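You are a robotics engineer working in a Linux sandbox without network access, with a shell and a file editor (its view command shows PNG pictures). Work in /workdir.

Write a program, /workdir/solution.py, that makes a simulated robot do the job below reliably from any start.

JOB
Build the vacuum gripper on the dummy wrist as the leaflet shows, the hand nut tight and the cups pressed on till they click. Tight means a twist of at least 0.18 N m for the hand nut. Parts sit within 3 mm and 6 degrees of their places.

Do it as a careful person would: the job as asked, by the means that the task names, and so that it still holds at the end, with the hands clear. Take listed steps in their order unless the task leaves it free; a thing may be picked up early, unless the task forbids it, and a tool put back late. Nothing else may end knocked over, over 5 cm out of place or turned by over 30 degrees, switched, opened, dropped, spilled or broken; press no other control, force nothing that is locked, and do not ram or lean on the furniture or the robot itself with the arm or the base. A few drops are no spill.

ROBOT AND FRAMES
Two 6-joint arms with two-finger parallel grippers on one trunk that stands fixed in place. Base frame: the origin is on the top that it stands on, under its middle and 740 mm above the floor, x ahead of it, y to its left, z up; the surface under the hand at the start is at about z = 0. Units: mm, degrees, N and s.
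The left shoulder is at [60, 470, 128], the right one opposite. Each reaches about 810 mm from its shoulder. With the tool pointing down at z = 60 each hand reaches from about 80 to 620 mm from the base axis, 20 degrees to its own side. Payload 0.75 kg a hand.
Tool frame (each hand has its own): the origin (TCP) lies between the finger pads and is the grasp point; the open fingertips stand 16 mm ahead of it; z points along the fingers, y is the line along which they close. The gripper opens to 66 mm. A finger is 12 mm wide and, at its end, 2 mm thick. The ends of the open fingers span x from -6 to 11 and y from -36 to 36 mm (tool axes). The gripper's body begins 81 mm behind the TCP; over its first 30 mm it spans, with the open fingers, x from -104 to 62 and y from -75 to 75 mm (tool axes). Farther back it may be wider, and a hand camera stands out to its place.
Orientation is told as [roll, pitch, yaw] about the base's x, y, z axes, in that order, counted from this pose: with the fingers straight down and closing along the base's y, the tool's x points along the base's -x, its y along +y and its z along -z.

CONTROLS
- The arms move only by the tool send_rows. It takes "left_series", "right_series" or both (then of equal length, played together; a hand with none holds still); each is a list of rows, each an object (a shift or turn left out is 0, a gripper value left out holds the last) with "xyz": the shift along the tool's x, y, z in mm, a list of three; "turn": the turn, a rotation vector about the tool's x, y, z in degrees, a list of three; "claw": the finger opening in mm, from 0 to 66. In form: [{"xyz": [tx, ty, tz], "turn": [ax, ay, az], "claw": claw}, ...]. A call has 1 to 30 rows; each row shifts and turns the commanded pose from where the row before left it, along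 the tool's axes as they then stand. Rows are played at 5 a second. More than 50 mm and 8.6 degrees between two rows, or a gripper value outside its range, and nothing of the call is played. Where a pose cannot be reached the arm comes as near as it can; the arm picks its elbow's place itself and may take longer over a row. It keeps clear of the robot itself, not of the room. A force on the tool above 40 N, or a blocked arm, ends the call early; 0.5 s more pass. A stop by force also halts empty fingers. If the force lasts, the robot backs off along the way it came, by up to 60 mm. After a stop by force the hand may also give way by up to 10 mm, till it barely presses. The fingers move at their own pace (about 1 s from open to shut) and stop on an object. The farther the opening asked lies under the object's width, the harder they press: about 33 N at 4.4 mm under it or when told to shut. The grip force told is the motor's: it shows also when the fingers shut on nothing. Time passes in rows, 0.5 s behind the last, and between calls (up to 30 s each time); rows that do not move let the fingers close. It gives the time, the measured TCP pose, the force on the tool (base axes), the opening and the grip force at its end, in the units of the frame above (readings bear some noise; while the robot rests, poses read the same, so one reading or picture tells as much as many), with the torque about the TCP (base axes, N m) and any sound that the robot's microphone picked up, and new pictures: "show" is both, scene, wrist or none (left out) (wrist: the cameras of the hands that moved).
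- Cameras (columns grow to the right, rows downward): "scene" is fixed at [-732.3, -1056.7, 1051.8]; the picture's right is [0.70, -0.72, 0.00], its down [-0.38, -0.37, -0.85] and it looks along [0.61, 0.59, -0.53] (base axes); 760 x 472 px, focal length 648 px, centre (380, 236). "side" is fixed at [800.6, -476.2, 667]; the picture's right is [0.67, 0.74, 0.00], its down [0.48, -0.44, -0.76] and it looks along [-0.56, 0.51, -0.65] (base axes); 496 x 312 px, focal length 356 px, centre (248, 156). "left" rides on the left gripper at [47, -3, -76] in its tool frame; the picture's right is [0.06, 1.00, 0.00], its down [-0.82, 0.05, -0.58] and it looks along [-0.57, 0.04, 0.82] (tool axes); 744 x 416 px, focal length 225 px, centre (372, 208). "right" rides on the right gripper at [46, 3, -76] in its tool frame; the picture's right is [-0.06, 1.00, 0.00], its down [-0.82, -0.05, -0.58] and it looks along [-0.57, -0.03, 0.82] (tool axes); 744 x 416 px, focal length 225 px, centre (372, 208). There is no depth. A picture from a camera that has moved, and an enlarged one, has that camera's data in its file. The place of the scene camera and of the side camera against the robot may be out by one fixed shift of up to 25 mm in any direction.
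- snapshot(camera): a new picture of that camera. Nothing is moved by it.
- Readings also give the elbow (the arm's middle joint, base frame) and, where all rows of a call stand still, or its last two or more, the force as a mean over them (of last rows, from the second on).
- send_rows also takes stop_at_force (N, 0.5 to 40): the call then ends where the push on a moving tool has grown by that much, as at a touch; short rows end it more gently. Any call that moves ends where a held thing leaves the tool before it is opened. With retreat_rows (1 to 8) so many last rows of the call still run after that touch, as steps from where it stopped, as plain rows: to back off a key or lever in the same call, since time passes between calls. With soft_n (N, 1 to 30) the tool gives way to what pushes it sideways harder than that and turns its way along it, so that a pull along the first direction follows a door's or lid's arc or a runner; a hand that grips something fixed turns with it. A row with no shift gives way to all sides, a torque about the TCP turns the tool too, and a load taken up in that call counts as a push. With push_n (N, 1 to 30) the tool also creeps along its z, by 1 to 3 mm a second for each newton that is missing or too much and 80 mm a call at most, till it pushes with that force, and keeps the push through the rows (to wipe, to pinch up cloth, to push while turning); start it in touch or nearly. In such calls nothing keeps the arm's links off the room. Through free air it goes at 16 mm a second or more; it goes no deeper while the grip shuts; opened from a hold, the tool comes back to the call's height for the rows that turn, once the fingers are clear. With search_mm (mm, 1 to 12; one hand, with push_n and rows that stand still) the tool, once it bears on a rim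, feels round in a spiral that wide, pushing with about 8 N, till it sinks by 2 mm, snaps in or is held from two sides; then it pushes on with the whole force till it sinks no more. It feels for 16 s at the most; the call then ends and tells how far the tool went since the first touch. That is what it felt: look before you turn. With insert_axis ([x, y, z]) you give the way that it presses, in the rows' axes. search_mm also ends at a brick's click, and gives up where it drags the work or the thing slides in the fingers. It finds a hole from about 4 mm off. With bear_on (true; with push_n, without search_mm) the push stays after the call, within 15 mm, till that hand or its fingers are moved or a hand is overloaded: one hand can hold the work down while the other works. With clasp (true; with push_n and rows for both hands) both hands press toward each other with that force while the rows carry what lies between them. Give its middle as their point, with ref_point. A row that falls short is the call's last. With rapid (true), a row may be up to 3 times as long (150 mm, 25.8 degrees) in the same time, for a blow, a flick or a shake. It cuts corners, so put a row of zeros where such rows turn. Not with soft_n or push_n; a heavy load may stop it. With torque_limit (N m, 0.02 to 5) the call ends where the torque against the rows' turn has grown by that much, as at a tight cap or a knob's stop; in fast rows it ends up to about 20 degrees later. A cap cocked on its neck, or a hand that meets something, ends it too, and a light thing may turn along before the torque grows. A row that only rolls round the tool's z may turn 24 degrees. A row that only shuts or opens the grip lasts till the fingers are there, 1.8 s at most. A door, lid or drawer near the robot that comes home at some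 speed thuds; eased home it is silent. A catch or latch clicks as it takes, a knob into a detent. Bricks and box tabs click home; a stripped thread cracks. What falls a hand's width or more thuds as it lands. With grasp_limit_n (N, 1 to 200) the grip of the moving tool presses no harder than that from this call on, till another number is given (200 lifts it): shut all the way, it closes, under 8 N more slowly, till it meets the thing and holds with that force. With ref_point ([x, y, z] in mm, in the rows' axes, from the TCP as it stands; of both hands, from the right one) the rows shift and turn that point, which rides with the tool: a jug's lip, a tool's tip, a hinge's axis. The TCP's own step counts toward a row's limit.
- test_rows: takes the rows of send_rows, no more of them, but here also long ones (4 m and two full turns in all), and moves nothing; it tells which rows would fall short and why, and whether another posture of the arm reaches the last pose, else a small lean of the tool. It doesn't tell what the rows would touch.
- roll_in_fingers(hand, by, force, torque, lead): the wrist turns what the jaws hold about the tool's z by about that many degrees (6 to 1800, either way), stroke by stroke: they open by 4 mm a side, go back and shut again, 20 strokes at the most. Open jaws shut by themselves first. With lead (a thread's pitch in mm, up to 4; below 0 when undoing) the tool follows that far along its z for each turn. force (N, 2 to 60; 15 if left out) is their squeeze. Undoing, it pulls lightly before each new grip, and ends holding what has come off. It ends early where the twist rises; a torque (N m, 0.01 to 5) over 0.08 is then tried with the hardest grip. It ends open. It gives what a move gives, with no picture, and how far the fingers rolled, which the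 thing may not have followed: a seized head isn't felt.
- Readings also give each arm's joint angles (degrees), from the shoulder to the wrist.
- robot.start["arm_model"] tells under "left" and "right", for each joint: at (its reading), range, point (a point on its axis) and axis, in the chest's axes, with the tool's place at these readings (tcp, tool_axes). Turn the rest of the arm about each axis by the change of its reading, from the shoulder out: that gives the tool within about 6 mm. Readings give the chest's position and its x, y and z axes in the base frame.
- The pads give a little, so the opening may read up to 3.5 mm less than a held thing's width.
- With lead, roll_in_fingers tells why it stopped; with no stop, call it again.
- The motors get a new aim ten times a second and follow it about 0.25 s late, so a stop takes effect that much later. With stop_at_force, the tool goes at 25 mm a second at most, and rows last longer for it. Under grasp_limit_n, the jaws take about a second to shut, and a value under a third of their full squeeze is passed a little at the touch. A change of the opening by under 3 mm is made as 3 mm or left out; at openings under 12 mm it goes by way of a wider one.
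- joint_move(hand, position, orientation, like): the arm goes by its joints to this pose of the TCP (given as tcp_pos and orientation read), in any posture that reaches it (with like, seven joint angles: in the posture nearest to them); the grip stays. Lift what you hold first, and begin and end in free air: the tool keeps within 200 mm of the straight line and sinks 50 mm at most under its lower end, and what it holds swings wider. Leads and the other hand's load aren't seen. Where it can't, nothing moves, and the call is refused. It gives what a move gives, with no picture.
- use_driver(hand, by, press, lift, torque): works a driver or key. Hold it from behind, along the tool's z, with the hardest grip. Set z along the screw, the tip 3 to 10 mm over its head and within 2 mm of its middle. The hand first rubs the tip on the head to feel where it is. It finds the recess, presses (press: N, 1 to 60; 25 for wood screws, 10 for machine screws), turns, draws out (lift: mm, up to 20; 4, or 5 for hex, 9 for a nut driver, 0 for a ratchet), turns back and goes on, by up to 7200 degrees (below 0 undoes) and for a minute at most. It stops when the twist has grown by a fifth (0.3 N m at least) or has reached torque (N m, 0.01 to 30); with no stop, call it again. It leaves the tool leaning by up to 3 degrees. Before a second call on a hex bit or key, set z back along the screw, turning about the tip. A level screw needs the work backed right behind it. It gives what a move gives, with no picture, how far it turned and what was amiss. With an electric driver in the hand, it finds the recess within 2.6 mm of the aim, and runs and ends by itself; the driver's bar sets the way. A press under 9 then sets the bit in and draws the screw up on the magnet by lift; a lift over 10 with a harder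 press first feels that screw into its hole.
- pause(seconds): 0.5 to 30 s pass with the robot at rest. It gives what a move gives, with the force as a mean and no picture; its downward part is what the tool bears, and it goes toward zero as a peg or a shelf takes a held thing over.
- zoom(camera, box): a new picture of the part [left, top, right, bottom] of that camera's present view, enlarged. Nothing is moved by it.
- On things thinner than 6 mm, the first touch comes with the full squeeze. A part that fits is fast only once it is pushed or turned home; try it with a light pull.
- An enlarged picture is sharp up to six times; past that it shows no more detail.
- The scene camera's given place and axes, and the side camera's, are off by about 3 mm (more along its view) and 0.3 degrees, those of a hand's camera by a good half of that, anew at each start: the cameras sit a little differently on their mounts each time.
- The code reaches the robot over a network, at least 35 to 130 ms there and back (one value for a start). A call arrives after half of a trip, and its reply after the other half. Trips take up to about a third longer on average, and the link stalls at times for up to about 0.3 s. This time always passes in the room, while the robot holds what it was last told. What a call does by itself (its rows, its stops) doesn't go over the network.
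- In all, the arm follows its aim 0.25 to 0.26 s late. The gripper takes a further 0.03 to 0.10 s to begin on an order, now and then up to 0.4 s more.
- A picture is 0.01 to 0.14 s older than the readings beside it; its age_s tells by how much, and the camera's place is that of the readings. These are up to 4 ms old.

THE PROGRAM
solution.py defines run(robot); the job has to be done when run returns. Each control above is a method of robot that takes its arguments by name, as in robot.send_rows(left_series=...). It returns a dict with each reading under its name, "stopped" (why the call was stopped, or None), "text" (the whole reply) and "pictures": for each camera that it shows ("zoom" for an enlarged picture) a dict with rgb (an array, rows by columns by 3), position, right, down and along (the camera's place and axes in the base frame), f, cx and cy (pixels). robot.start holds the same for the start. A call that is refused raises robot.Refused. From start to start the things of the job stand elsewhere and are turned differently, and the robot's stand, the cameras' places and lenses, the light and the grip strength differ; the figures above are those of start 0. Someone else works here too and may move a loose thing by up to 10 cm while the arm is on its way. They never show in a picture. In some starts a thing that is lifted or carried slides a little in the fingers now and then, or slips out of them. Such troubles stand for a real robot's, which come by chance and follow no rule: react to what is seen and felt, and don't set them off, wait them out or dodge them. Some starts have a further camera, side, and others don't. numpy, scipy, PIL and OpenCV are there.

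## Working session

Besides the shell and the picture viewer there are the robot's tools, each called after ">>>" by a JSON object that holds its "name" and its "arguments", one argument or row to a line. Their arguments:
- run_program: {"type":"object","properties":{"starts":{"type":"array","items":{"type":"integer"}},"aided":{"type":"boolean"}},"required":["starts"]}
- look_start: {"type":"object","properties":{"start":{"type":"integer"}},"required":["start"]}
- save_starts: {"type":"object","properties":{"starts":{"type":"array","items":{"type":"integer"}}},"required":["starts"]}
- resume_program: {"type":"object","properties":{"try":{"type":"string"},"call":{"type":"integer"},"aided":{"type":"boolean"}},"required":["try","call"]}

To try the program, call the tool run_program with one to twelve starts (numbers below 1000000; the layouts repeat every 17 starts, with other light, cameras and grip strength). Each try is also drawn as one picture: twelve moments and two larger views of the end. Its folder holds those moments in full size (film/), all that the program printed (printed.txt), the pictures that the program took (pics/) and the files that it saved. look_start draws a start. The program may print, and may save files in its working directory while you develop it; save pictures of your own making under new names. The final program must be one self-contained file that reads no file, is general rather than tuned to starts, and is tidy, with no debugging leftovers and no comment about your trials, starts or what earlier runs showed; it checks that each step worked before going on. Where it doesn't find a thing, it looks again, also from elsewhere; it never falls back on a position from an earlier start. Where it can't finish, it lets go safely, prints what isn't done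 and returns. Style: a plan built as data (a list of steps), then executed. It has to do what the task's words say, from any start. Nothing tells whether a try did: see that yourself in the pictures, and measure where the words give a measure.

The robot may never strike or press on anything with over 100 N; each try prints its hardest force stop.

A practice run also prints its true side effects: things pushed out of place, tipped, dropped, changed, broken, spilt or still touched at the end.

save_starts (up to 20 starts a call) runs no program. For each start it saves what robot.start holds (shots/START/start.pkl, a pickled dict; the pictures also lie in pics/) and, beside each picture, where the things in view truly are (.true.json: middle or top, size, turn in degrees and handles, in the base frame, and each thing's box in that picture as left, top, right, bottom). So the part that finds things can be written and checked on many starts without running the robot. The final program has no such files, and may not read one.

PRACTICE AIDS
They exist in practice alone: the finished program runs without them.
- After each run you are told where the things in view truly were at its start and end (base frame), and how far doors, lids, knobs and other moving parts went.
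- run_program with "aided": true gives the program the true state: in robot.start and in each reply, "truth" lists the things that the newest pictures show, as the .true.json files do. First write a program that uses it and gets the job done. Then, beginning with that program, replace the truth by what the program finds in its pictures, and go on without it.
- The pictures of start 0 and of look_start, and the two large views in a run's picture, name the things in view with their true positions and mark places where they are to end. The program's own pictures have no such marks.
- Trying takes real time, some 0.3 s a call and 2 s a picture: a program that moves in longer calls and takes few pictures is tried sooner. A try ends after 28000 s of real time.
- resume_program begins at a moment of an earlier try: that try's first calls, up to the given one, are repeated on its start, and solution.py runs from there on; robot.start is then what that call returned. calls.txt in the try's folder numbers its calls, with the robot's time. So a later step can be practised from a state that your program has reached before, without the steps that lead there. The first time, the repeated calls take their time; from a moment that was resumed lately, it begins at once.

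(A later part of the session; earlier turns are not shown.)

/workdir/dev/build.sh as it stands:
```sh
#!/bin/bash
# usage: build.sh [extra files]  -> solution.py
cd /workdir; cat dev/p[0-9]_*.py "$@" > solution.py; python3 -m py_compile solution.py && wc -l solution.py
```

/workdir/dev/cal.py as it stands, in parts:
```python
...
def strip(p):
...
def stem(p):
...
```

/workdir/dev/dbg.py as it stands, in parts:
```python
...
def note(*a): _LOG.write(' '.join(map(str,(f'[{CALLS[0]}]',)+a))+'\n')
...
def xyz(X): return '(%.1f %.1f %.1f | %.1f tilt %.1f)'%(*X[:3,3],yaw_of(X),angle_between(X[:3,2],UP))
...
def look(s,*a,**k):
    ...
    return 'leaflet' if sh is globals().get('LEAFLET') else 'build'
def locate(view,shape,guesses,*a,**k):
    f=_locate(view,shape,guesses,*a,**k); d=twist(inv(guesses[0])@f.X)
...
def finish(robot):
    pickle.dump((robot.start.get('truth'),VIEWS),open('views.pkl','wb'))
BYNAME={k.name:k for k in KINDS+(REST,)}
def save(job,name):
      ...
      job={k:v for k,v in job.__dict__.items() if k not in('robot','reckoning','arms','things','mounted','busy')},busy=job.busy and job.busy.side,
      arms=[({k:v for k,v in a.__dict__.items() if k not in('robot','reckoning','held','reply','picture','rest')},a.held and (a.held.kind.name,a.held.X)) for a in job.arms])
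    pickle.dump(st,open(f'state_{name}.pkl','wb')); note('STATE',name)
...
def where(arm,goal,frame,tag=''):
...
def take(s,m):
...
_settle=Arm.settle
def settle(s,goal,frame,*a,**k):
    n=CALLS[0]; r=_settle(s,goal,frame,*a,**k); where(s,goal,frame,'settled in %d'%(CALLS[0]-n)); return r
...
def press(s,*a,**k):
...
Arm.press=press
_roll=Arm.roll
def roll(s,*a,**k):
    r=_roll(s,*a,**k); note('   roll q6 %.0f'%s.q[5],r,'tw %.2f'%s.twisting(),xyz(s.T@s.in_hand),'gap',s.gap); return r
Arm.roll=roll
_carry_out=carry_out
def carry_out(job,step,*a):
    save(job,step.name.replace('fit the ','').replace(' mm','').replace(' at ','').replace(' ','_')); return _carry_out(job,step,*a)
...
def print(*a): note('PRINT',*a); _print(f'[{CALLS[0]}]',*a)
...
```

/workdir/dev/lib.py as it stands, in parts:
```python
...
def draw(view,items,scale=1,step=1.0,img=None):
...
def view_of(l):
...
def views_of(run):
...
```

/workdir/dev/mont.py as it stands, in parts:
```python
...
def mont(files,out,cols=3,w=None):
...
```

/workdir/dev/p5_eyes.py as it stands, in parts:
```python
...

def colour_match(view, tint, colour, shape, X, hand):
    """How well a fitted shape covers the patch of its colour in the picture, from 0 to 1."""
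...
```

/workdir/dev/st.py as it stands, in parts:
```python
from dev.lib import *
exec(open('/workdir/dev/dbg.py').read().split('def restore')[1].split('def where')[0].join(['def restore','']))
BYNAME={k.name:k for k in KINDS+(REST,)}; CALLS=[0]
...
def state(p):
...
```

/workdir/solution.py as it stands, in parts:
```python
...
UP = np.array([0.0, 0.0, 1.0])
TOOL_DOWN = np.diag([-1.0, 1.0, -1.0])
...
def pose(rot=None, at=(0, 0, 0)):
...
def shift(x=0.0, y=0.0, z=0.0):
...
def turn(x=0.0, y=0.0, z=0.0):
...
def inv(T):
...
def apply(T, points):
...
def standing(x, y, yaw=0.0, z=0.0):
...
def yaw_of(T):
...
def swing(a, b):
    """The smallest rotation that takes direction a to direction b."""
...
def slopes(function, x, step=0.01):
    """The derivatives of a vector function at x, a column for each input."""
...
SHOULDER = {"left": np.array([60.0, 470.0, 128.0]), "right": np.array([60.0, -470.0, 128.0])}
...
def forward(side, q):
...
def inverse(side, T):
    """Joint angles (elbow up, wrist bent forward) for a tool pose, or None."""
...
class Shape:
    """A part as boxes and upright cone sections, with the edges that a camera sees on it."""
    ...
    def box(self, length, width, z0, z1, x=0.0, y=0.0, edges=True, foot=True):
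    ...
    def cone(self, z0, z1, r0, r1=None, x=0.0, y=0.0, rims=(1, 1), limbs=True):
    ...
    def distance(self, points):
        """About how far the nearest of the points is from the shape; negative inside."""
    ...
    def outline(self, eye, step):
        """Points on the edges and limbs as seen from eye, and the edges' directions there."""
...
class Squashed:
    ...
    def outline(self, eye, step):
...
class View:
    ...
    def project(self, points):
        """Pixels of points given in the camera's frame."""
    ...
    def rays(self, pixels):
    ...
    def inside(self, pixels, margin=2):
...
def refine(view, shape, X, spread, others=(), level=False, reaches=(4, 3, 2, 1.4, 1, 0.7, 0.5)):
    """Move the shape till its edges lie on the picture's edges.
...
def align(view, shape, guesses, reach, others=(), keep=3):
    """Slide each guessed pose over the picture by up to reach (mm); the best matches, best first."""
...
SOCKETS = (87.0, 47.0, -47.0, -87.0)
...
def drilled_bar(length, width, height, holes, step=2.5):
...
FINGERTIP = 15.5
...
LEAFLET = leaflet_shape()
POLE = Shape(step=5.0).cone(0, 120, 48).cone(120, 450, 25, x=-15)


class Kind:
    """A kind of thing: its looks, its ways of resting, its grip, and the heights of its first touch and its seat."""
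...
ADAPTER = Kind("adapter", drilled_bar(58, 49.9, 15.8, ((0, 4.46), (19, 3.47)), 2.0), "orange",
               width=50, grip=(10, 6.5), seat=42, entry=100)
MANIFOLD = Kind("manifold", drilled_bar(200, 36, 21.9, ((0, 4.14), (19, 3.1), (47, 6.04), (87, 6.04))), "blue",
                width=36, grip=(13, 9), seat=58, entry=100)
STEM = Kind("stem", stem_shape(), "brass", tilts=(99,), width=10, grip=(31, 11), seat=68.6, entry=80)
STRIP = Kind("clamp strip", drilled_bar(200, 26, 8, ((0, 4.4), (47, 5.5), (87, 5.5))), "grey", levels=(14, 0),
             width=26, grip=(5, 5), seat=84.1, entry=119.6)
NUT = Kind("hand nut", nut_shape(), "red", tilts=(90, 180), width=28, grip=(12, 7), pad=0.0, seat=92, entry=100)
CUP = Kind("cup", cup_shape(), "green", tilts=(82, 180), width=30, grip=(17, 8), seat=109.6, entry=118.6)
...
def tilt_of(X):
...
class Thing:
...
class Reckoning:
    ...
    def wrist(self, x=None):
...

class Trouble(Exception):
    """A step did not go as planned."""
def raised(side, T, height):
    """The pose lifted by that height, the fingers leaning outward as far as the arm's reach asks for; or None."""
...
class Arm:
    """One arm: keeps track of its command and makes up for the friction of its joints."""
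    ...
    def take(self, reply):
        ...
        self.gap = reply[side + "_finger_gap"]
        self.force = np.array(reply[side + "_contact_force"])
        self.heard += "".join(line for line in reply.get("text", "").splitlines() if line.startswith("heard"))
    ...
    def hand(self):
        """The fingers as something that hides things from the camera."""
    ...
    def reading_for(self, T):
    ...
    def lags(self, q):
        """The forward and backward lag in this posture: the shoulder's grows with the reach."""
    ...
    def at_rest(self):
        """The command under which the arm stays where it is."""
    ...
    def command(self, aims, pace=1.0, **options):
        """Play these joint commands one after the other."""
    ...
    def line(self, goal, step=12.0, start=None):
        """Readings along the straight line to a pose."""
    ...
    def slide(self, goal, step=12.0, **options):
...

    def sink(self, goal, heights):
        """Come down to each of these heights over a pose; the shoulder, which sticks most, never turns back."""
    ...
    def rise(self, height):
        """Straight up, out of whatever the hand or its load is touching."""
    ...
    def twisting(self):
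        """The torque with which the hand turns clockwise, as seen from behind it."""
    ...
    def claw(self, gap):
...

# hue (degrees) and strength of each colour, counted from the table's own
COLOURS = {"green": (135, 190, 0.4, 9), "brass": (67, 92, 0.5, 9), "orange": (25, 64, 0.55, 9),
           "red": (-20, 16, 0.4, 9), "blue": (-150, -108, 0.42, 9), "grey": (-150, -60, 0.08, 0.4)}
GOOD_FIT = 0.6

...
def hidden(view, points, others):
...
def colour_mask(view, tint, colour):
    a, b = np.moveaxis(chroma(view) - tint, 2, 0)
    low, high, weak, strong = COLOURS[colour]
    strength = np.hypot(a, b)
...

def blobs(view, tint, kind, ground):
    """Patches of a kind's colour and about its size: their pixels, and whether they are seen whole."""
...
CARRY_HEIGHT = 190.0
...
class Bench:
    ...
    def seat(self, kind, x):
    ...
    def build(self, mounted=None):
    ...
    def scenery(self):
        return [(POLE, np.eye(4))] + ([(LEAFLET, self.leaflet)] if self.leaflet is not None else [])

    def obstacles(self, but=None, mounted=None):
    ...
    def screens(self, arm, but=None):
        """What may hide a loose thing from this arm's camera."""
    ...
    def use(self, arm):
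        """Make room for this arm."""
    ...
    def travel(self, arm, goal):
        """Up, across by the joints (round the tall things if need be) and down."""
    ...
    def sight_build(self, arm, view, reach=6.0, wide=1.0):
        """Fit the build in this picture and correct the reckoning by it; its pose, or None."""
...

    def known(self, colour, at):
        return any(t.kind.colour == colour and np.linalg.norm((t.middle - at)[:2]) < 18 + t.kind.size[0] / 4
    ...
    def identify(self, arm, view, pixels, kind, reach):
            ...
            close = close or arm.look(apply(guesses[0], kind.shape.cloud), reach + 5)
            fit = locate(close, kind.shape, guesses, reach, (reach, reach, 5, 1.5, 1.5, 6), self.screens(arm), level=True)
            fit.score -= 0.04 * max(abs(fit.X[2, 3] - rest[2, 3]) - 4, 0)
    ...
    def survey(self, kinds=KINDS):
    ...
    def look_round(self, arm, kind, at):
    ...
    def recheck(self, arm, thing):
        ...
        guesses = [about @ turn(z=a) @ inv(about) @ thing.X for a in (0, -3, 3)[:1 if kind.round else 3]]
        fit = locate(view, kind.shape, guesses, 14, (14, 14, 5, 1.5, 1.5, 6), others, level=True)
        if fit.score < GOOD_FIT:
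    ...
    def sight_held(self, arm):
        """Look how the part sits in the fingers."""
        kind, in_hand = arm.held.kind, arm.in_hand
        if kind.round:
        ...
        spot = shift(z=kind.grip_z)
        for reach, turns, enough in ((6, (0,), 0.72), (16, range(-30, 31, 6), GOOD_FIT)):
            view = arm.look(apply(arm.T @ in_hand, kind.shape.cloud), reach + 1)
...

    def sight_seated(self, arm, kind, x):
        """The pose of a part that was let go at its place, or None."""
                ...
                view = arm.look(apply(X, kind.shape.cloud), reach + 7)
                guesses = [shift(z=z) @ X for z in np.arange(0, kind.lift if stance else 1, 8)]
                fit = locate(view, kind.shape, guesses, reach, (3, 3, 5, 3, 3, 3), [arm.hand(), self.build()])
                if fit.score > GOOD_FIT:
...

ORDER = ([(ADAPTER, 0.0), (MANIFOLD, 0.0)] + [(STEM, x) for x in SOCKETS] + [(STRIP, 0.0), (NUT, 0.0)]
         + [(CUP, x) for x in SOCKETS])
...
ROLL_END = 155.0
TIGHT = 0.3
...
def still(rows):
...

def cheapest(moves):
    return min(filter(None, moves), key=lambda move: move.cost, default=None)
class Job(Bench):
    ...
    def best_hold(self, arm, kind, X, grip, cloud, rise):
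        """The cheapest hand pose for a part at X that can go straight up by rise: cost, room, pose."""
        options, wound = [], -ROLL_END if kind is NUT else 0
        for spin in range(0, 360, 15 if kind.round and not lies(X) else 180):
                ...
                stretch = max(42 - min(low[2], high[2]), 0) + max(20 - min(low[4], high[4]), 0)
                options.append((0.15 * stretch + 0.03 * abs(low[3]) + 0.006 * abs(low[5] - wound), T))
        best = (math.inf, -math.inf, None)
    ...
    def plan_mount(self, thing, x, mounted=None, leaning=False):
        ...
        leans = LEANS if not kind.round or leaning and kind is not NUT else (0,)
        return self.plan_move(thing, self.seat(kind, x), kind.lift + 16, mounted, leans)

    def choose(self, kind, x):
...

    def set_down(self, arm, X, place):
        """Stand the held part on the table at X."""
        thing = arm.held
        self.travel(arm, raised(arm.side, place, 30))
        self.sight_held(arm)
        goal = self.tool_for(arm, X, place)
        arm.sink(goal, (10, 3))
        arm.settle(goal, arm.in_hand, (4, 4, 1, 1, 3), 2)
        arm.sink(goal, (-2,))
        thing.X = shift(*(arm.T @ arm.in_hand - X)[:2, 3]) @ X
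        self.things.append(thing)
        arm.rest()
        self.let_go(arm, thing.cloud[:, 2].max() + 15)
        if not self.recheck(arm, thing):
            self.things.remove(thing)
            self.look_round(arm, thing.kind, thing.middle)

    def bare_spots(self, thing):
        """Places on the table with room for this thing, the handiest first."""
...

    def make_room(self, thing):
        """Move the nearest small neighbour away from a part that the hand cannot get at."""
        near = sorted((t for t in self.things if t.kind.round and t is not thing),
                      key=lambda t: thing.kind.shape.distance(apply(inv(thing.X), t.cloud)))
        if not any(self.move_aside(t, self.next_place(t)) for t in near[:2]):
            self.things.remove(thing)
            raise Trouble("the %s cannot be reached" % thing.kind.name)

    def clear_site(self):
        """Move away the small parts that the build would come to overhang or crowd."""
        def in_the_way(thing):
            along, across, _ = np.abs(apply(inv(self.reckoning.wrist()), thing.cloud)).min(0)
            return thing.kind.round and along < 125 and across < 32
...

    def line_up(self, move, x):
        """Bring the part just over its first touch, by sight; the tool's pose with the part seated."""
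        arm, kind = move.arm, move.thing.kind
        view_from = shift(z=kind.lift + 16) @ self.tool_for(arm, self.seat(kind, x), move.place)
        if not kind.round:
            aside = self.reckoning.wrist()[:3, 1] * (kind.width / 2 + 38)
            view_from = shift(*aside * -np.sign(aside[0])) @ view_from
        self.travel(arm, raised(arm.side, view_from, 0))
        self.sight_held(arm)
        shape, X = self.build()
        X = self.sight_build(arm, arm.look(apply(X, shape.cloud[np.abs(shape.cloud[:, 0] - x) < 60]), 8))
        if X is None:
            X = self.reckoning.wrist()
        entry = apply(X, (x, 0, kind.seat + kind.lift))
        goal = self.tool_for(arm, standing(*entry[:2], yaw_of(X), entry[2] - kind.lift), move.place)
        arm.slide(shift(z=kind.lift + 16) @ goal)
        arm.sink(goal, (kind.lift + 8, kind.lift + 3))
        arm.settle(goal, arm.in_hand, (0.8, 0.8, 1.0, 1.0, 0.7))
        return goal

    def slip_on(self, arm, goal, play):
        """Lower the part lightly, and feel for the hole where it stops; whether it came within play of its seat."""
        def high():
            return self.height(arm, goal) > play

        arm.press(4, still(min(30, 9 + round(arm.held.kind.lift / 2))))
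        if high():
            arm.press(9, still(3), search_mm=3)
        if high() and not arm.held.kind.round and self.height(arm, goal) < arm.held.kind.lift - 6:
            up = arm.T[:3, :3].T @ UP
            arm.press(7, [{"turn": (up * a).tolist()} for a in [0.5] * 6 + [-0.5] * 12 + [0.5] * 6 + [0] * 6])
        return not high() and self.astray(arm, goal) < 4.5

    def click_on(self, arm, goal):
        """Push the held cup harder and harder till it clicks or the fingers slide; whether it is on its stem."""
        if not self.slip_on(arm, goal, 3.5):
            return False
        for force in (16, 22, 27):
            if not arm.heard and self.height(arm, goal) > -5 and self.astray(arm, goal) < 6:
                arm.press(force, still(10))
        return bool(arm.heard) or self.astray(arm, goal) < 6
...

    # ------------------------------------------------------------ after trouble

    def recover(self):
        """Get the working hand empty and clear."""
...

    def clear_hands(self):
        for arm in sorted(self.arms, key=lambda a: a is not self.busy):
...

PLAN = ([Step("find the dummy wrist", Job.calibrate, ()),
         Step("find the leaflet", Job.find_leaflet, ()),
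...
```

```bash
cd /workdir && cat > dev/ed.py <<'E'
class F:
    def __init__(s,n): s.p='/workdir/dev/'+n+'.py'; s.s=open(s.p).read()
    def rep(s,a,b):
        assert s.s.count(a)==1,(s.s.count(a),a); s.s=s.s.replace(a,b); return s
    def between(s,a,b,new):
        assert s.s.count(a)==1,(s.s.count(a),a); i=s.s.index(a); j=s.s.index(b,i+len(a)) if b else len(s.s); s.s=s.s[:i]+new+s.s[j:]; return s
    def save(s): open(s.p,'w').write(s.s)
E
python3 - <<'E'
import sys; sys.path.insert(0,'/workdir/dev')
from ed import F
f=F('p2_vision')
f.between('def locate(',None,'''def locate(view, shape, guesses, reach, spread, others=(), keep=3, level=False, judge=None):
    """The best fit of the shape near any of the guessed poses; judge may mark a pose down."""
    fits = [refine(view, shape, X, spread, others, level) for X in align(view, shape, guesses, reach, others, keep)]
    for fit in fits if judge else ():
        fit.score *= judge(fit.X)
    return max(fits, key=lambda f: f.score)
''').save()

f=F('p3_parts')
f.rep('''POLE = Shape(step=5.0).cone(0, 120, 48).cone(120, 450, 25, x=-15)
''','''POLE = Shape(step=5.0).cone(0, 120, 48).cone(120, 450, 25, x=-15)
ARM_FOOT = Shape(step=5.0).cone(0, 12, 112).cone(12, 75, 72).cone(75, 160, 62)
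''')
f.rep('''MANIFOLD = Kind("manifold", drilled_bar(200, 36, 21.9, ((0, 4.14), (19, 3.1), (47, 6.04), (87, 6.04))), "blue",
                width=36,''','''MANIFOLD = Kind("manifold", drilled_bar(200, 36, 21.9, ((0, 4.14), (19, 3.1), (47, 6.04), (87, 6.04)))
                .box(224, 12, 5, 17, edges=False), "blue", width=36,''')
f.rep('grip=(12, 7), pad=0.0','grip=(12, 4), pad=0.0').save()

f=F('p4_arm')
f.rep('''class Trouble(''','''STIFFNESS = np.array([0.75, 4.6, 4.0, 0.18, 0.65, 0.18])  # of the joints, N m per degree


class Trouble(''')
f.between('    def sink(','    def settle(','''    def over(self, goal):
        return self.T[2, 3] - goal[2, 3]

    def sink(self, goal, heights, free=True):
        """Come down to each of these heights over a pose; the shoulder, which sticks most, never turns back."""
        for height in heights:
            there = shift(z=min(height, self.over(goal) - 1.0)) @ goal
            readings = np.array(self.line(there, 5.0))
            way = np.sign(readings[-1, 1] - self.reading_for(shift(z=1) @ there)[1])
            readings[:, 1] = self.q[1] + way * np.maximum(way * (readings[:, 1] - self.q[1]), 0.03)
            self.follow(readings, free=free)

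    def lower(self, goal, careful=math.inf):
        """Step down to a pose till something bears the load; the steps are short above the height careful."""
        short = 0
        while short < 2 and self.over(goal) > -3:
            before = self.over(goal)
            step = 8.0 if short or 12 < before < careful else 4.0
            self.sink(goal, [before - step], free=False)
            short = short + 1 if before - self.over(goal) < 1.5 else 0

    def bear(self, T, frame, force):
        """Stay at a pose and press straight down at frame: each joint is led by as much as it will give way."""
        q = self.reading_for(T)
        levers = np.degrees(slopes(lambda q: (forward(self.side, q) @ frame)[2:3, 3], q)[0]) / 1000
        give = -levers * force / STIFFNESS
        forward_lag, backward_lag = self.lags(q)
        aim = q + give - np.interp(0, (0, 1), (0, 0)) - (backward_lag + (forward_lag - backward_lag) * np.clip(0.5 + 2 * give, 0, 1))
        self.command([aim, aim, aim], 0.12)

    def ease(self):
        self.command([self.at_rest()], 0.3)

'''.replace(' - np.interp(0, (0, 1), (0, 0))','').replace('careful=math.inf','careful=0.0'))
f.rep('''        self.force = np.array''','''        self.squeezing = reply[side + "_finger_force"] > 5
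        self.force = np.array''').save()

f=F('p5_eyes')
f.between('# hue (degrees)','GOOD_FIT','''# hue (degrees) and strength of each colour, counted from the table's own, and how much of a part shows it
COLOURS = {"green": (135, 190, 0.4, 9, 0.88), "brass": (67, 92, 0.5, 9, 0.5), "orange": (25, 64, 0.55, 9, 0.72),
           "red": (-20, 16, 0.4, 9, 0.85), "blue": (-150, -108, 0.42, 9, 0.72), "grey": (-150, -60, 0.08, 0.4, 0)}
''')
f.rep('low, high, weak, strong = COLOURS[colour]','low, high, weak, strong, _ = COLOURS[colour]')
f.between('def colour_match(','def blobs(','''def colour_match(view, mask, shape, X, hand):
    """How well a fitted shape and the coloured patch at its place cover each other, from 0 to 1."""
    rim = view.project(apply(inv(view.T) @ X, shape.outline(apply(inv(X), view.T[:3, 3]), 4.0)[0]))
    margin = 0.12 * np.ptp(rim, axis=0)
    ticks = np.linspace(rim.min(0) - margin, rim.max(0) + margin, 50)
    pixels = np.stack(np.meshgrid(*ticks.T), -1).reshape(-1, 2)
    pixels = pixels[view.inside(pixels, 0)].astype(int)
    far = apply(view.T, 2000 * view.rays(pixels))
    free = ~hidden(view, far, [hand])
    covered, coloured = hidden(view, far[free], [(shape, X)], 0.0), mask[pixels[free, 1], pixels[free, 0]]
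    return (covered & coloured).sum() / max((covered | coloured).sum(), 1)


''').save()

f=F('p6_job')
f.rep('''        return [(POLE, np.eye(4))] + ([(LEAFLET, self.leaflet)] if self.leaflet is not None else [])
''','''        robot = [(POLE, np.eye(4))] + [(ARM_FOOT, shift(*shoulder[:2])) for shoulder in SHOULDER.values()]
        return robot + ([(LEAFLET, self.leaflet)] if self.leaflet is not None else [])
''')
f.rep('''    def known(self''','''    def fit_part(self, arm, view, kind, guesses, reach, spread, others, shape=None, **options):
        """Fit a part by its edges and by its colour."""
        shape, share = shape or kind.shape, COLOURS[kind.colour][-1]
        mask = colour_mask(view, self.tint[arm.side], kind.colour)

        def judge(X):
            return min(colour_match(view, mask, shape, X, arm.hand()) / share, 1.0) if share else 1.0

        return locate(view, shape, guesses, reach, spread, others, judge=judge, **options)

    def known(self''')
f.rep("fit = locate(close, kind.shape, guesses, reach, (reach, reach, 5, 1.5, 1.5, 6), self.screens(arm), level=True)",
      "spread = (reach, reach, 5, 1.5, 1.5, 6)\n            fit = self.fit_part(arm, close, kind, guesses, reach, spread, self.screens(arm), level=True)")
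f.rep("fit = locate(view, kind.shape, guesses, 14,","fit = self.fit_part(arm, view, kind, guesses, 14,")
f.between('        """Look how the part sits','        kind, in_hand','        """Look how the part sits in the fingers; whether it is seen there."""\n')
f.between('        for reach, turns, enough in','    def sight_seated','''        for reach, turns, keep, enough in ((6, (0,), 3, 0.74), (18, range(-80, 81, 8), 8, GOOD_FIT)):
            view = arm.look(apply(arm.T @ in_hand, kind.shape.cloud), reach + 1)
            guesses = [arm.T @ in_hand @ spot @ turn(y=a) @ inv(spot) for a in turns]
            fit = max((self.fit_part(arm, view, kind, guesses, reach, (3, 2, 3, 1.5, 4, 1.5), [arm.hand()], shape, keep=keep)
                       for shape in shapes), key=lambda f: f.score)
            if fit.score > enough:
                arm.in_hand = inv(arm.T) @ fit.X
                return True
        return False

''')
f.rep("guesses = [shift(z=z) @ X for z in np.arange(0, kind.lift if stance else 1, 8)]","guesses = [shift(z=z) @ X for z in np.arange(0, kind.lift if stance or kind is NUT else 1, 6)]")
f.rep("fit = locate(view, kind.shape, guesses, reach, (3, 3, 5, 3, 3, 3), [arm.hand(), self.build()])",
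      "rest = self.build([part for part in self.mounted if part != (kind, x)])\n                fit = self.fit_part(arm, view, kind, guesses, reach, (3, 3, 5, 3, 3, 3), [arm.hand(), rest])")
f.save()

f=F('p7_job')
f.rep("options, wound = [], -ROLL_END if kind is NUT else 0","options = []").rep("abs(low[5] - wound)","abs(low[5])")
f.rep('''def cheapest(''','''def wound_back(side, T):
    """The pose with the last joint turned back for a whole stroke."""
    return T @ turn(z=-ROLL_END - inverse(side, T)[5])


def plumb(T):
    return pose(swing(T[:3, 2], -UP) @ T[:3, :3], T[:3, 3])


def cheapest(''')
f.rep('''        return self.plan_move(thing, self.seat(kind, x), kind.lift + 16, mounted, leans)
''','''        move = self.plan_move(thing, self.seat(kind, x), kind.lift + 16, mounted, leans)
        return move._replace(place=wound_back(move.arm.side, move.place)) if move and kind is NUT else move
''')
f.between('    def set_down(','    def bare_spots','''    def set_down(self, arm, X, place):
        """Stand the held part on the table at X."""
        thing = arm.held
        self.travel(arm, raised(arm.side, place, 30))
        self.sight_held(arm)
        goal = self.tool_for(arm, X, place)
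        arm.sink(goal, (12, 5))
        arm.settle(goal, arm.in_hand, (4, 4, 1, 1, 3), 2)
        arm.lower(goal)
        arm.ease()
        thing.X = shift(*(arm.T @ arm.in_hand - X)[:2, 3]) @ X
        self.things.append(thing)
        self.let_go(arm, thing.cloud[:, 2].max() + 15)
        if not self.recheck(arm, thing):
            self.things.remove(thing)
            self.look_round(arm, thing.kind, thing.middle)

''')
f.between('    def make_room(','    def clear_site','''    def make_room(self, thing):
        """Move a small neighbour away from a part that the hand cannot get at."""
        def gap(other):
            return thing.kind.shape.distance(apply(inv(thing.X), other.cloud))

        near = sorted((t for t in self.things if t.kind.round and t is not thing and gap(t) < 45), key=gap)
        if not any(self.move_aside(t, self.next_place(t)) for t in near):
            self.things = []
            self.survey()
            raise Trouble("the %s cannot be reached" % thing.kind.name)

''')
f.between('    def line_up(','    # ------------------------------------------------------------ after trouble','''    def line_up(self, move, x):
        """Bring the part just over its first touch, by sight; the tool's pose with the part seated."""
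        arm, kind = move.arm, move.thing.kind
        view_from = shift(z=kind.lift + 18) @ self.tool_for(arm, self.seat(kind, x), move.place)
        if not kind.round:
            aside = self.reckoning.wrist()[:3, 1] * (kind.width / 2 + 38)
            view_from = shift(*aside * -np.sign(aside[0])) @ view_from
        self.travel(arm, raised(arm.side, view_from, 0))
        if not self.sight_held(arm) or tilt_of(move.place @ arm.in_hand) > (8 if kind is NUT else 12):
            raise Trouble("the %s has shifted in the fingers" % kind.name)
        shape, X = self.build()
        X = self.sight_build(arm, arm.look(apply(X, shape.cloud[np.abs(shape.cloud[:, 0] - x) < 60]), 8))
        if X is None:
            X = self.reckoning.wrist()
        entry = apply(X, (x, 0, kind.seat + kind.lift))
        goal = self.tool_for(arm, standing(*entry[:2], yaw_of(X), entry[2] - kind.lift), move.place)
        arm.slide(shift(z=kind.lift + 18) @ goal)
        arm.sink(goal, kind.lift + np.array([12, 7, 4]))
        arm.settle(goal, arm.in_hand, (0.8, 0.8, 1.0, 1.0, 0.7))
        return goal

    def slip_on(self, arm, goal, play):
        """Lower the part lightly, and feel for the hole where it stops; whether it came within play of its seat."""
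        kind = arm.held.kind
        arm.lower(goal, kind.lift - 5)
        if self.height(arm, goal) > play:
            arm.press(9, still(3), search_mm=3)
        if not kind.round and play < self.height(arm, goal) < kind.lift - 6:
            up = arm.T[:3, :3].T @ UP
            arm.press(7, [{"turn": (up * a).tolist()} for a in [0.5] * 6 + [-0.5] * 12 + [0.5] * 6 + [0] * 6])
        return self.height(arm, goal) < play and self.astray(arm, goal) < 4.5

    def click_on(self, arm, goal):
        """Push the held cup harder and harder till it clicks or the fingers slide; whether it is on its stem."""
        if not self.slip_on(arm, goal, 3.5):
            return False
        on_stem = (arm.T @ arm.in_hand - goal @ arm.in_hand)[:2, 3]
        for force in (12, 18, 23, 28):
            if not arm.heard and self.height(arm, goal) > -6 and self.astray(arm, goal) < 6:
                arm.bear(shift(*on_stem, self.height(arm, goal)) @ goal, arm.in_hand, force)
        arm.ease()
        return bool(arm.heard) or self.sight_held(arm) and self.astray(arm, goal) < 4 and tilt_of(arm.T @ arm.in_hand) < 8

    def press_cup(self, arm, X):
        """Press with the fingertips on a cup that sits on its stem, till it clicks."""
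        tip = shift(CUP.pad, 0, FINGERTIP)
        goal = pose(plumb(arm.T)[:3, :3], apply(X, (0, 0, CUP.size[2]))) @ inv(tip)
        arm.claw(14)
        self.travel(arm, shift(z=18) @ goal)
        arm.sink(goal, (10, 4))
        arm.settle(goal, tip, (1, 1, 1, 1, 5))
        arm.lower(goal)
        for force in (16, 22, 27, 32):
            if not arm.heard and arm.over(goal) > -8:
                arm.bear(shift(z=arm.over(goal)) @ goal, tip, force)
        arm.ease()
        arm.rise(30)
        arm.claw(CUP.opening)

    def start_nut(self, arm, goal, feel):
        """Set the nut on the stud and give it a first turn; whether it then holds against a light pull."""
        arm.lower(goal)
        if feel:
            arm.press(4, still(3), search_mm=2)
            arm.sink(arm.T, (-5,), free=False)
        arm.roll(ROLL_END)
        before = self.height(arm, goal)
        arm.slide(shift(z=7) @ arm.T, 2.0, free=False)
        return self.height(arm, goal) - before < 4

    def mount(self, kind, x):
        """Take a part, fit it at its place, let go and see that it sits."""
        move = self.choose(kind, x)
        arm = move.arm
        self.take(move)
        for attempt in range(6):
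            goal = self.line_up(move, x)
            arm.heard = ""
            if kind is NUT:
                on = self.start_nut(arm, goal, attempt % 2)
            else:
                on = self.click_on(arm, goal) if kind is CUP else self.slip_on(arm, goal, 2.5)
            arm.ease()
            if on:
                break
            arm.rise(kind.lift + 20 - self.height(arm, goal))
        else:
            raise Trouble("the %s does not go on" % kind.name)
        self.let_go(arm, kind.size[2] + 20)
        X = self.sight_seated(arm, kind, x)
        if X is not None and kind is CUP and not arm.heard:
            self.press_cup(arm, X)
            X = self.sight_seated(arm, kind, x)
        if X is None:
            self.look_round(arm, kind, self.seat(kind, x)[:3, 3])
            raise Trouble("the %s is not at its place" % kind.name)
        off = (X - self.seat(kind, x)) @ (0, 0, kind.shape.middle, 1)
        sits = math.hypot(*off[:2]) < 4.5 and off[2] < (10 if kind is NUT else 3.5) and tilt_of(X) < 6
        if not sits or kind is CUP and not arm.heard:
            self.things.append(Thing(kind, X))
            raise Trouble("the %s does not sit right" % kind.name)
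        self.mounted.append((kind, x))

    def turn_nut(self, arm, at):
        """Run the nut down stroke by stroke, then turn on in small steps till it is tight."""
        snug = False
        for _ in range(16):
            arm.roll(-ROLL_END)
            for _ in range(2):
                if np.linalg.norm(arm.T[:3, 3] - at) > 2.2:
                    arm.slide(pose(plumb(arm.T)[:3, :3], at), 3.0)
            arm.claw(0)
            if abs(arm.gap - NUT.width) > 5:
                raise Trouble("the hand nut is not between the fingers")
            if snug or arm.roll(ROLL_END, 16.0, torque_limit=0.12):
                twists = [0.0]
                while len(twists) < 30 and arm.aim[5] < ROLL_END + 10:
                    arm.roll(arm.aim[5] + 3)
                    twists.append(arm.twisting())
                    if min(twists[-2:]) > TIGHT:
                        return
            snug = arm.twisting() > 0.12
            arm.claw(NUT.opening)
        raise Trouble("the hand nut does not get tight")

    def tighten(self):
        """Screw the started nut down till it is tight, and see that it then sits on the strip."""
        if (NUT, 0) not in self.mounted:
            self.mount(NUT, 0.0)
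        cloud, grip = self.obstacles(mounted=ORDER[:ORDER.index((NUT, 0))]), NUT.grip(0, 3.0)
        holds = [(self.best_hold(arm, NUT, self.seat(NUT, 0), grip, cloud, 25), arm) for arm in self.arms]
        (_, _, T), arm = min(holds, key=lambda hold: hold[0][0])
        self.use(arm)
        arm.claw(NUT.opening)
        self.travel(arm, raised(arm.side, wound_back(arm.side, T), 36))
        X = self.sight_seated(arm, NUT, 0)
        if X is None:
            self.mounted.remove((NUT, 0))
            raise Trouble("the hand nut is not on the stud")
        T = wound_back(arm.side, pose(T[:3, :3], (*X[:2, 3], T[2, 3])))
        self.travel(arm, shift(z=22) @ T)
        arm.sink(T, (10, 4, 0))
        self.turn_nut(arm, T[:3, 3])
        arm.ease()
        arm.claw(NUT.opening)
        arm.rise(38)
        shape, X = self.build()
        self.sight_build(arm, arm.look(apply(X, shape.cloud[np.abs(shape.cloud[:, 0]) < 60]), 8))
        X = self.sight_seated(arm, NUT, 0)
        if X is None or X[2, 3] > NUT.seat + 2.5:
            raise Trouble("the hand nut is not down on the strip")

''')
f.between('    def recover(','    def clear_hands','''    def put_away(self, arm):
        """Put the held part on a bare spot: upright or, failing that, as it hangs in the fingers."""
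        thing, kind = arm.held, arm.held.kind
        self.sight_held(arm)
        hanging = pose(TOOL_DOWN) @ arm.in_hand
        lowest = min(apply(hanging, kind.shape.cloud)[:, 2].min(), -FINGERTIP - 2)
        cloud, spots = self.obstacles(), self.bare_spots(thing)[:200:4]
        for rest, spot in itertools.product((np.eye(4), shift(z=-lowest) @ hanging), spots):
            for yaw in (yaw_of(thing.X),) if kind.size[0] > 150 else (0, 45, 90, 135):
                X = standing(*spot, yaw) @ rest
                place = self.best_hold(arm, kind, X, inv(arm.in_hand), cloud, 30)[2]
                if place is not None:
                    return self.set_down(arm, X, place)
        raise Trouble("there is no room to put the %s down" % kind.name)

    def recover(self):
        """Get the working hand empty and clear."""
        arm = self.busy
        if arm is None:
            return
        arm.rest()
        thing, at = arm.held, arm.T[:3, 3]
        up = max(CARRY_HEIGHT - 30 - at[2], 5)
        if thing is None:
            if arm.squeezing:
                arm.claw(min(arm.gap + 14, 66))
        elif self.grips(arm):
            arm.rise(up)
            self.put_away(arm)
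        else:
            self.let_go(arm, up)
            self.look_round(arm, thing.kind, at)

''')
f.between('PLAN = (','def carry_out','''def fit(kind, x=0.0):
    return Step("fit the %s" % kind.name + (" at %+.0f mm" % x if x else ""), Job.mount, (kind, x))


PLAN = [Step("find the dummy wrist", Job.calibrate, ()),
        Step("find the leaflet", Job.find_leaflet, ()),
        Step("find the parts", Job.survey, ()),
        Step("clear the site", Job.clear_site, ()),
        fit(ADAPTER),
        fit(MANIFOLD),
        *[fit(STEM, x) for x in SOCKETS],
        fit(STRIP),
        fit(NUT),
        Step("tighten the hand nut", Job.tighten, ()),
        *[fit(CUP, x) for x in SOCKETS],
        Step("clear the hands", Job.clear_hands, ())]


'''.replace('def fit(','def fitting(').replace(' fit(',' fitting(').replace('[fit(','[fitting('))
f.rep('''ORDER = (''','''ORDER = (''').save()

f=F('dbg')
f.rep('''_roll=Arm.roll''','''FOLLOWS=[]
_follow=Arm.follow
def follow(s,readings,pace=1.0,free=True,**k):
    import sys
    rec=dict(n=CALLS[0],side=s.side,q0=s.q,aim0=s.aim,path=np.array(readings),lag=s.lag.copy(),free=free,held=s.held and s.held.kind.name,by=sys._getframe(1).f_code.co_name)
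    _follow(s,readings,pace,free,**k); rec.update(q=s.q,aim=s.aim,F=s.force); FOLLOWS.append(rec)
Arm.follow=follow
_lower=Arm.lower
def lower(s,goal,*a):
    F=s.in_hand if s.held else shift(0,0,FINGERTIP); seq=[]; sink=s.sink
    def k(*b,**c): sink(*b,**c); d=((s.T-goal)@F)[:3,3]; seq.append('%.0f(%.1f,%.1f)'%(d[2],d[0],d[1]))
    s.sink=k
    try: _lower(s,goal,*a)
    finally: del s.sink
    note('   lowered',' '.join(seq),'F',s.force,'tilt %.1f'%tilt_of(s.T@F))
Arm.lower=lower
_bear=Arm.bear
def bear(s,T,F,force):
    _bear(s,T,F,force); where(s,T,F,'bear %d'%force)
Arm.bear=bear
_roll=Arm.roll''')
f.rep("xyz(s.T@s.in_hand),'gap',s.gap); return r","xyz(s.T@shift(0,0,FINGERTIP)@turn(x=180)),'gap',s.gap); return r")
f.rep("open('views.pkl','wb'))","open('views.pkl','wb')); pickle.dump(FOLLOWS,open('follows.pkl','wb'))")
f.rep("'picture','rest')","'picture','rest','sink')").save()
E
dev/build.sh dev/dbg.py && python3 -m pyflakes solution.py 2>&1 | head; cat > /tmp/a.py <<'E'
from dev.st import *
import time
j=state('027_start201/state_cup-47.pkl'); T,V=views_of('runs/027_start201')
a=j.arms[1]; ims=[]
for n in (453,470,485,497,521):
    l=V[n]; v=view_of(l); a.gap=l['gap']; a.q=l['q']; a.held=Thing(CUP,np.eye(4)); a.in_hand=inv(CUP.grip(0,8)); v.T=a.T@inv(l['tool'])@v.T
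    a.look=lambda *x: v
    t=time.time(); ok=j.sight_held(a); print(n,ok,xyz(pose(TOOL_DOWN)@a.in_hand),round(time.time()-t,1)); ims.append(draw(v,[(CUP.shape,inv(v.T)@a.T@a.in_hand)]))
mont(ims,'pics/a.png',5,300)
j=state('027_start201/state_hand_nut.pkl'); t=[t for t in j.things if t.kind is NUT][0]; m=j.plan_mount(t,0); print(inverse(m.arm.side,m.place))
E
dev/py /tmp/a.py
```

```text
1838 solution.py
python3.13: No module named pyflakes
453 True (-3.3 0.3 -19.8 | -1.0 tilt 0.5) 0.1
470 True (-9.6 0.5 -14.9 | 0.3 tilt 19.5) 0.5
485 True (-14.0 -1.9 -13.7 | -1.3 tilt 39.5) 0.5
497 True (-15.9 0.3 -14.4 | 1.2 tilt 51.3) 0.5
521 False (-2.5 0.0 -24.5 | 0.0 tilt 0.0) 0.6
[  68.66    7.23  102.81    0.     69.96 -155.  ]
```

View /workdir/pics/a.png

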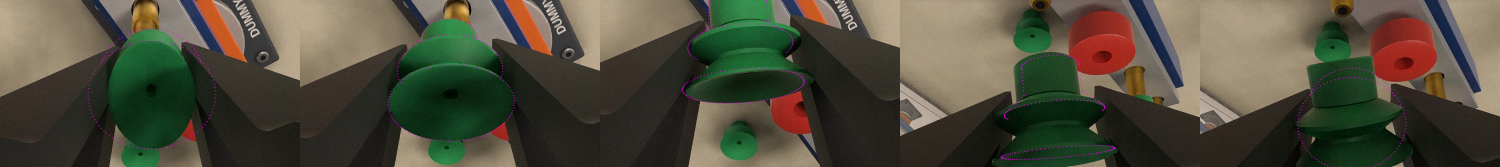

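```bash
cd /workdir; ls; ls dev; wc -l dev/p*.py solution.py; cat dev/build.sh
```

```text
__pycache__
dev
pics
runs
shots
solution.py
start0
build.sh
cal.py
dbg.py
ed.py
k.py
lg
lib.py
mont.py
p1_geom.py
p2_vision.py
p3_parts.py
p4_arm.py
p5_eyes.py
p6_job.py
p7_job.py
plot.py
py
show.py
sm
st.py
t1.py
t2.py
t3.py
t4.py
t5.py
t_nut.py
x1.py
x10.py
x2.py
x3.py
x4.py
x5.py
x6.py
x7.py
x8.py
x9.py
xa.py
   150 dev/p1_geom.py
   286 dev/p2_vision.py
   137 dev/p3_parts.py
   305 dev/p4_arm.py
    92 dev/p5_eyes.py
   280 dev/p6_job.py
   466 dev/p7_job.py
    16 dev/plot.py
  1838 solution.py
  3570 total
#!/bin/bash
# usage: build.sh [extra files]  -> solution.py
cd /workdir; cat dev/p[0-9]_*.py "$@" > solution.py; python3 -m py_compile solution.py && wc -l solution.py
```

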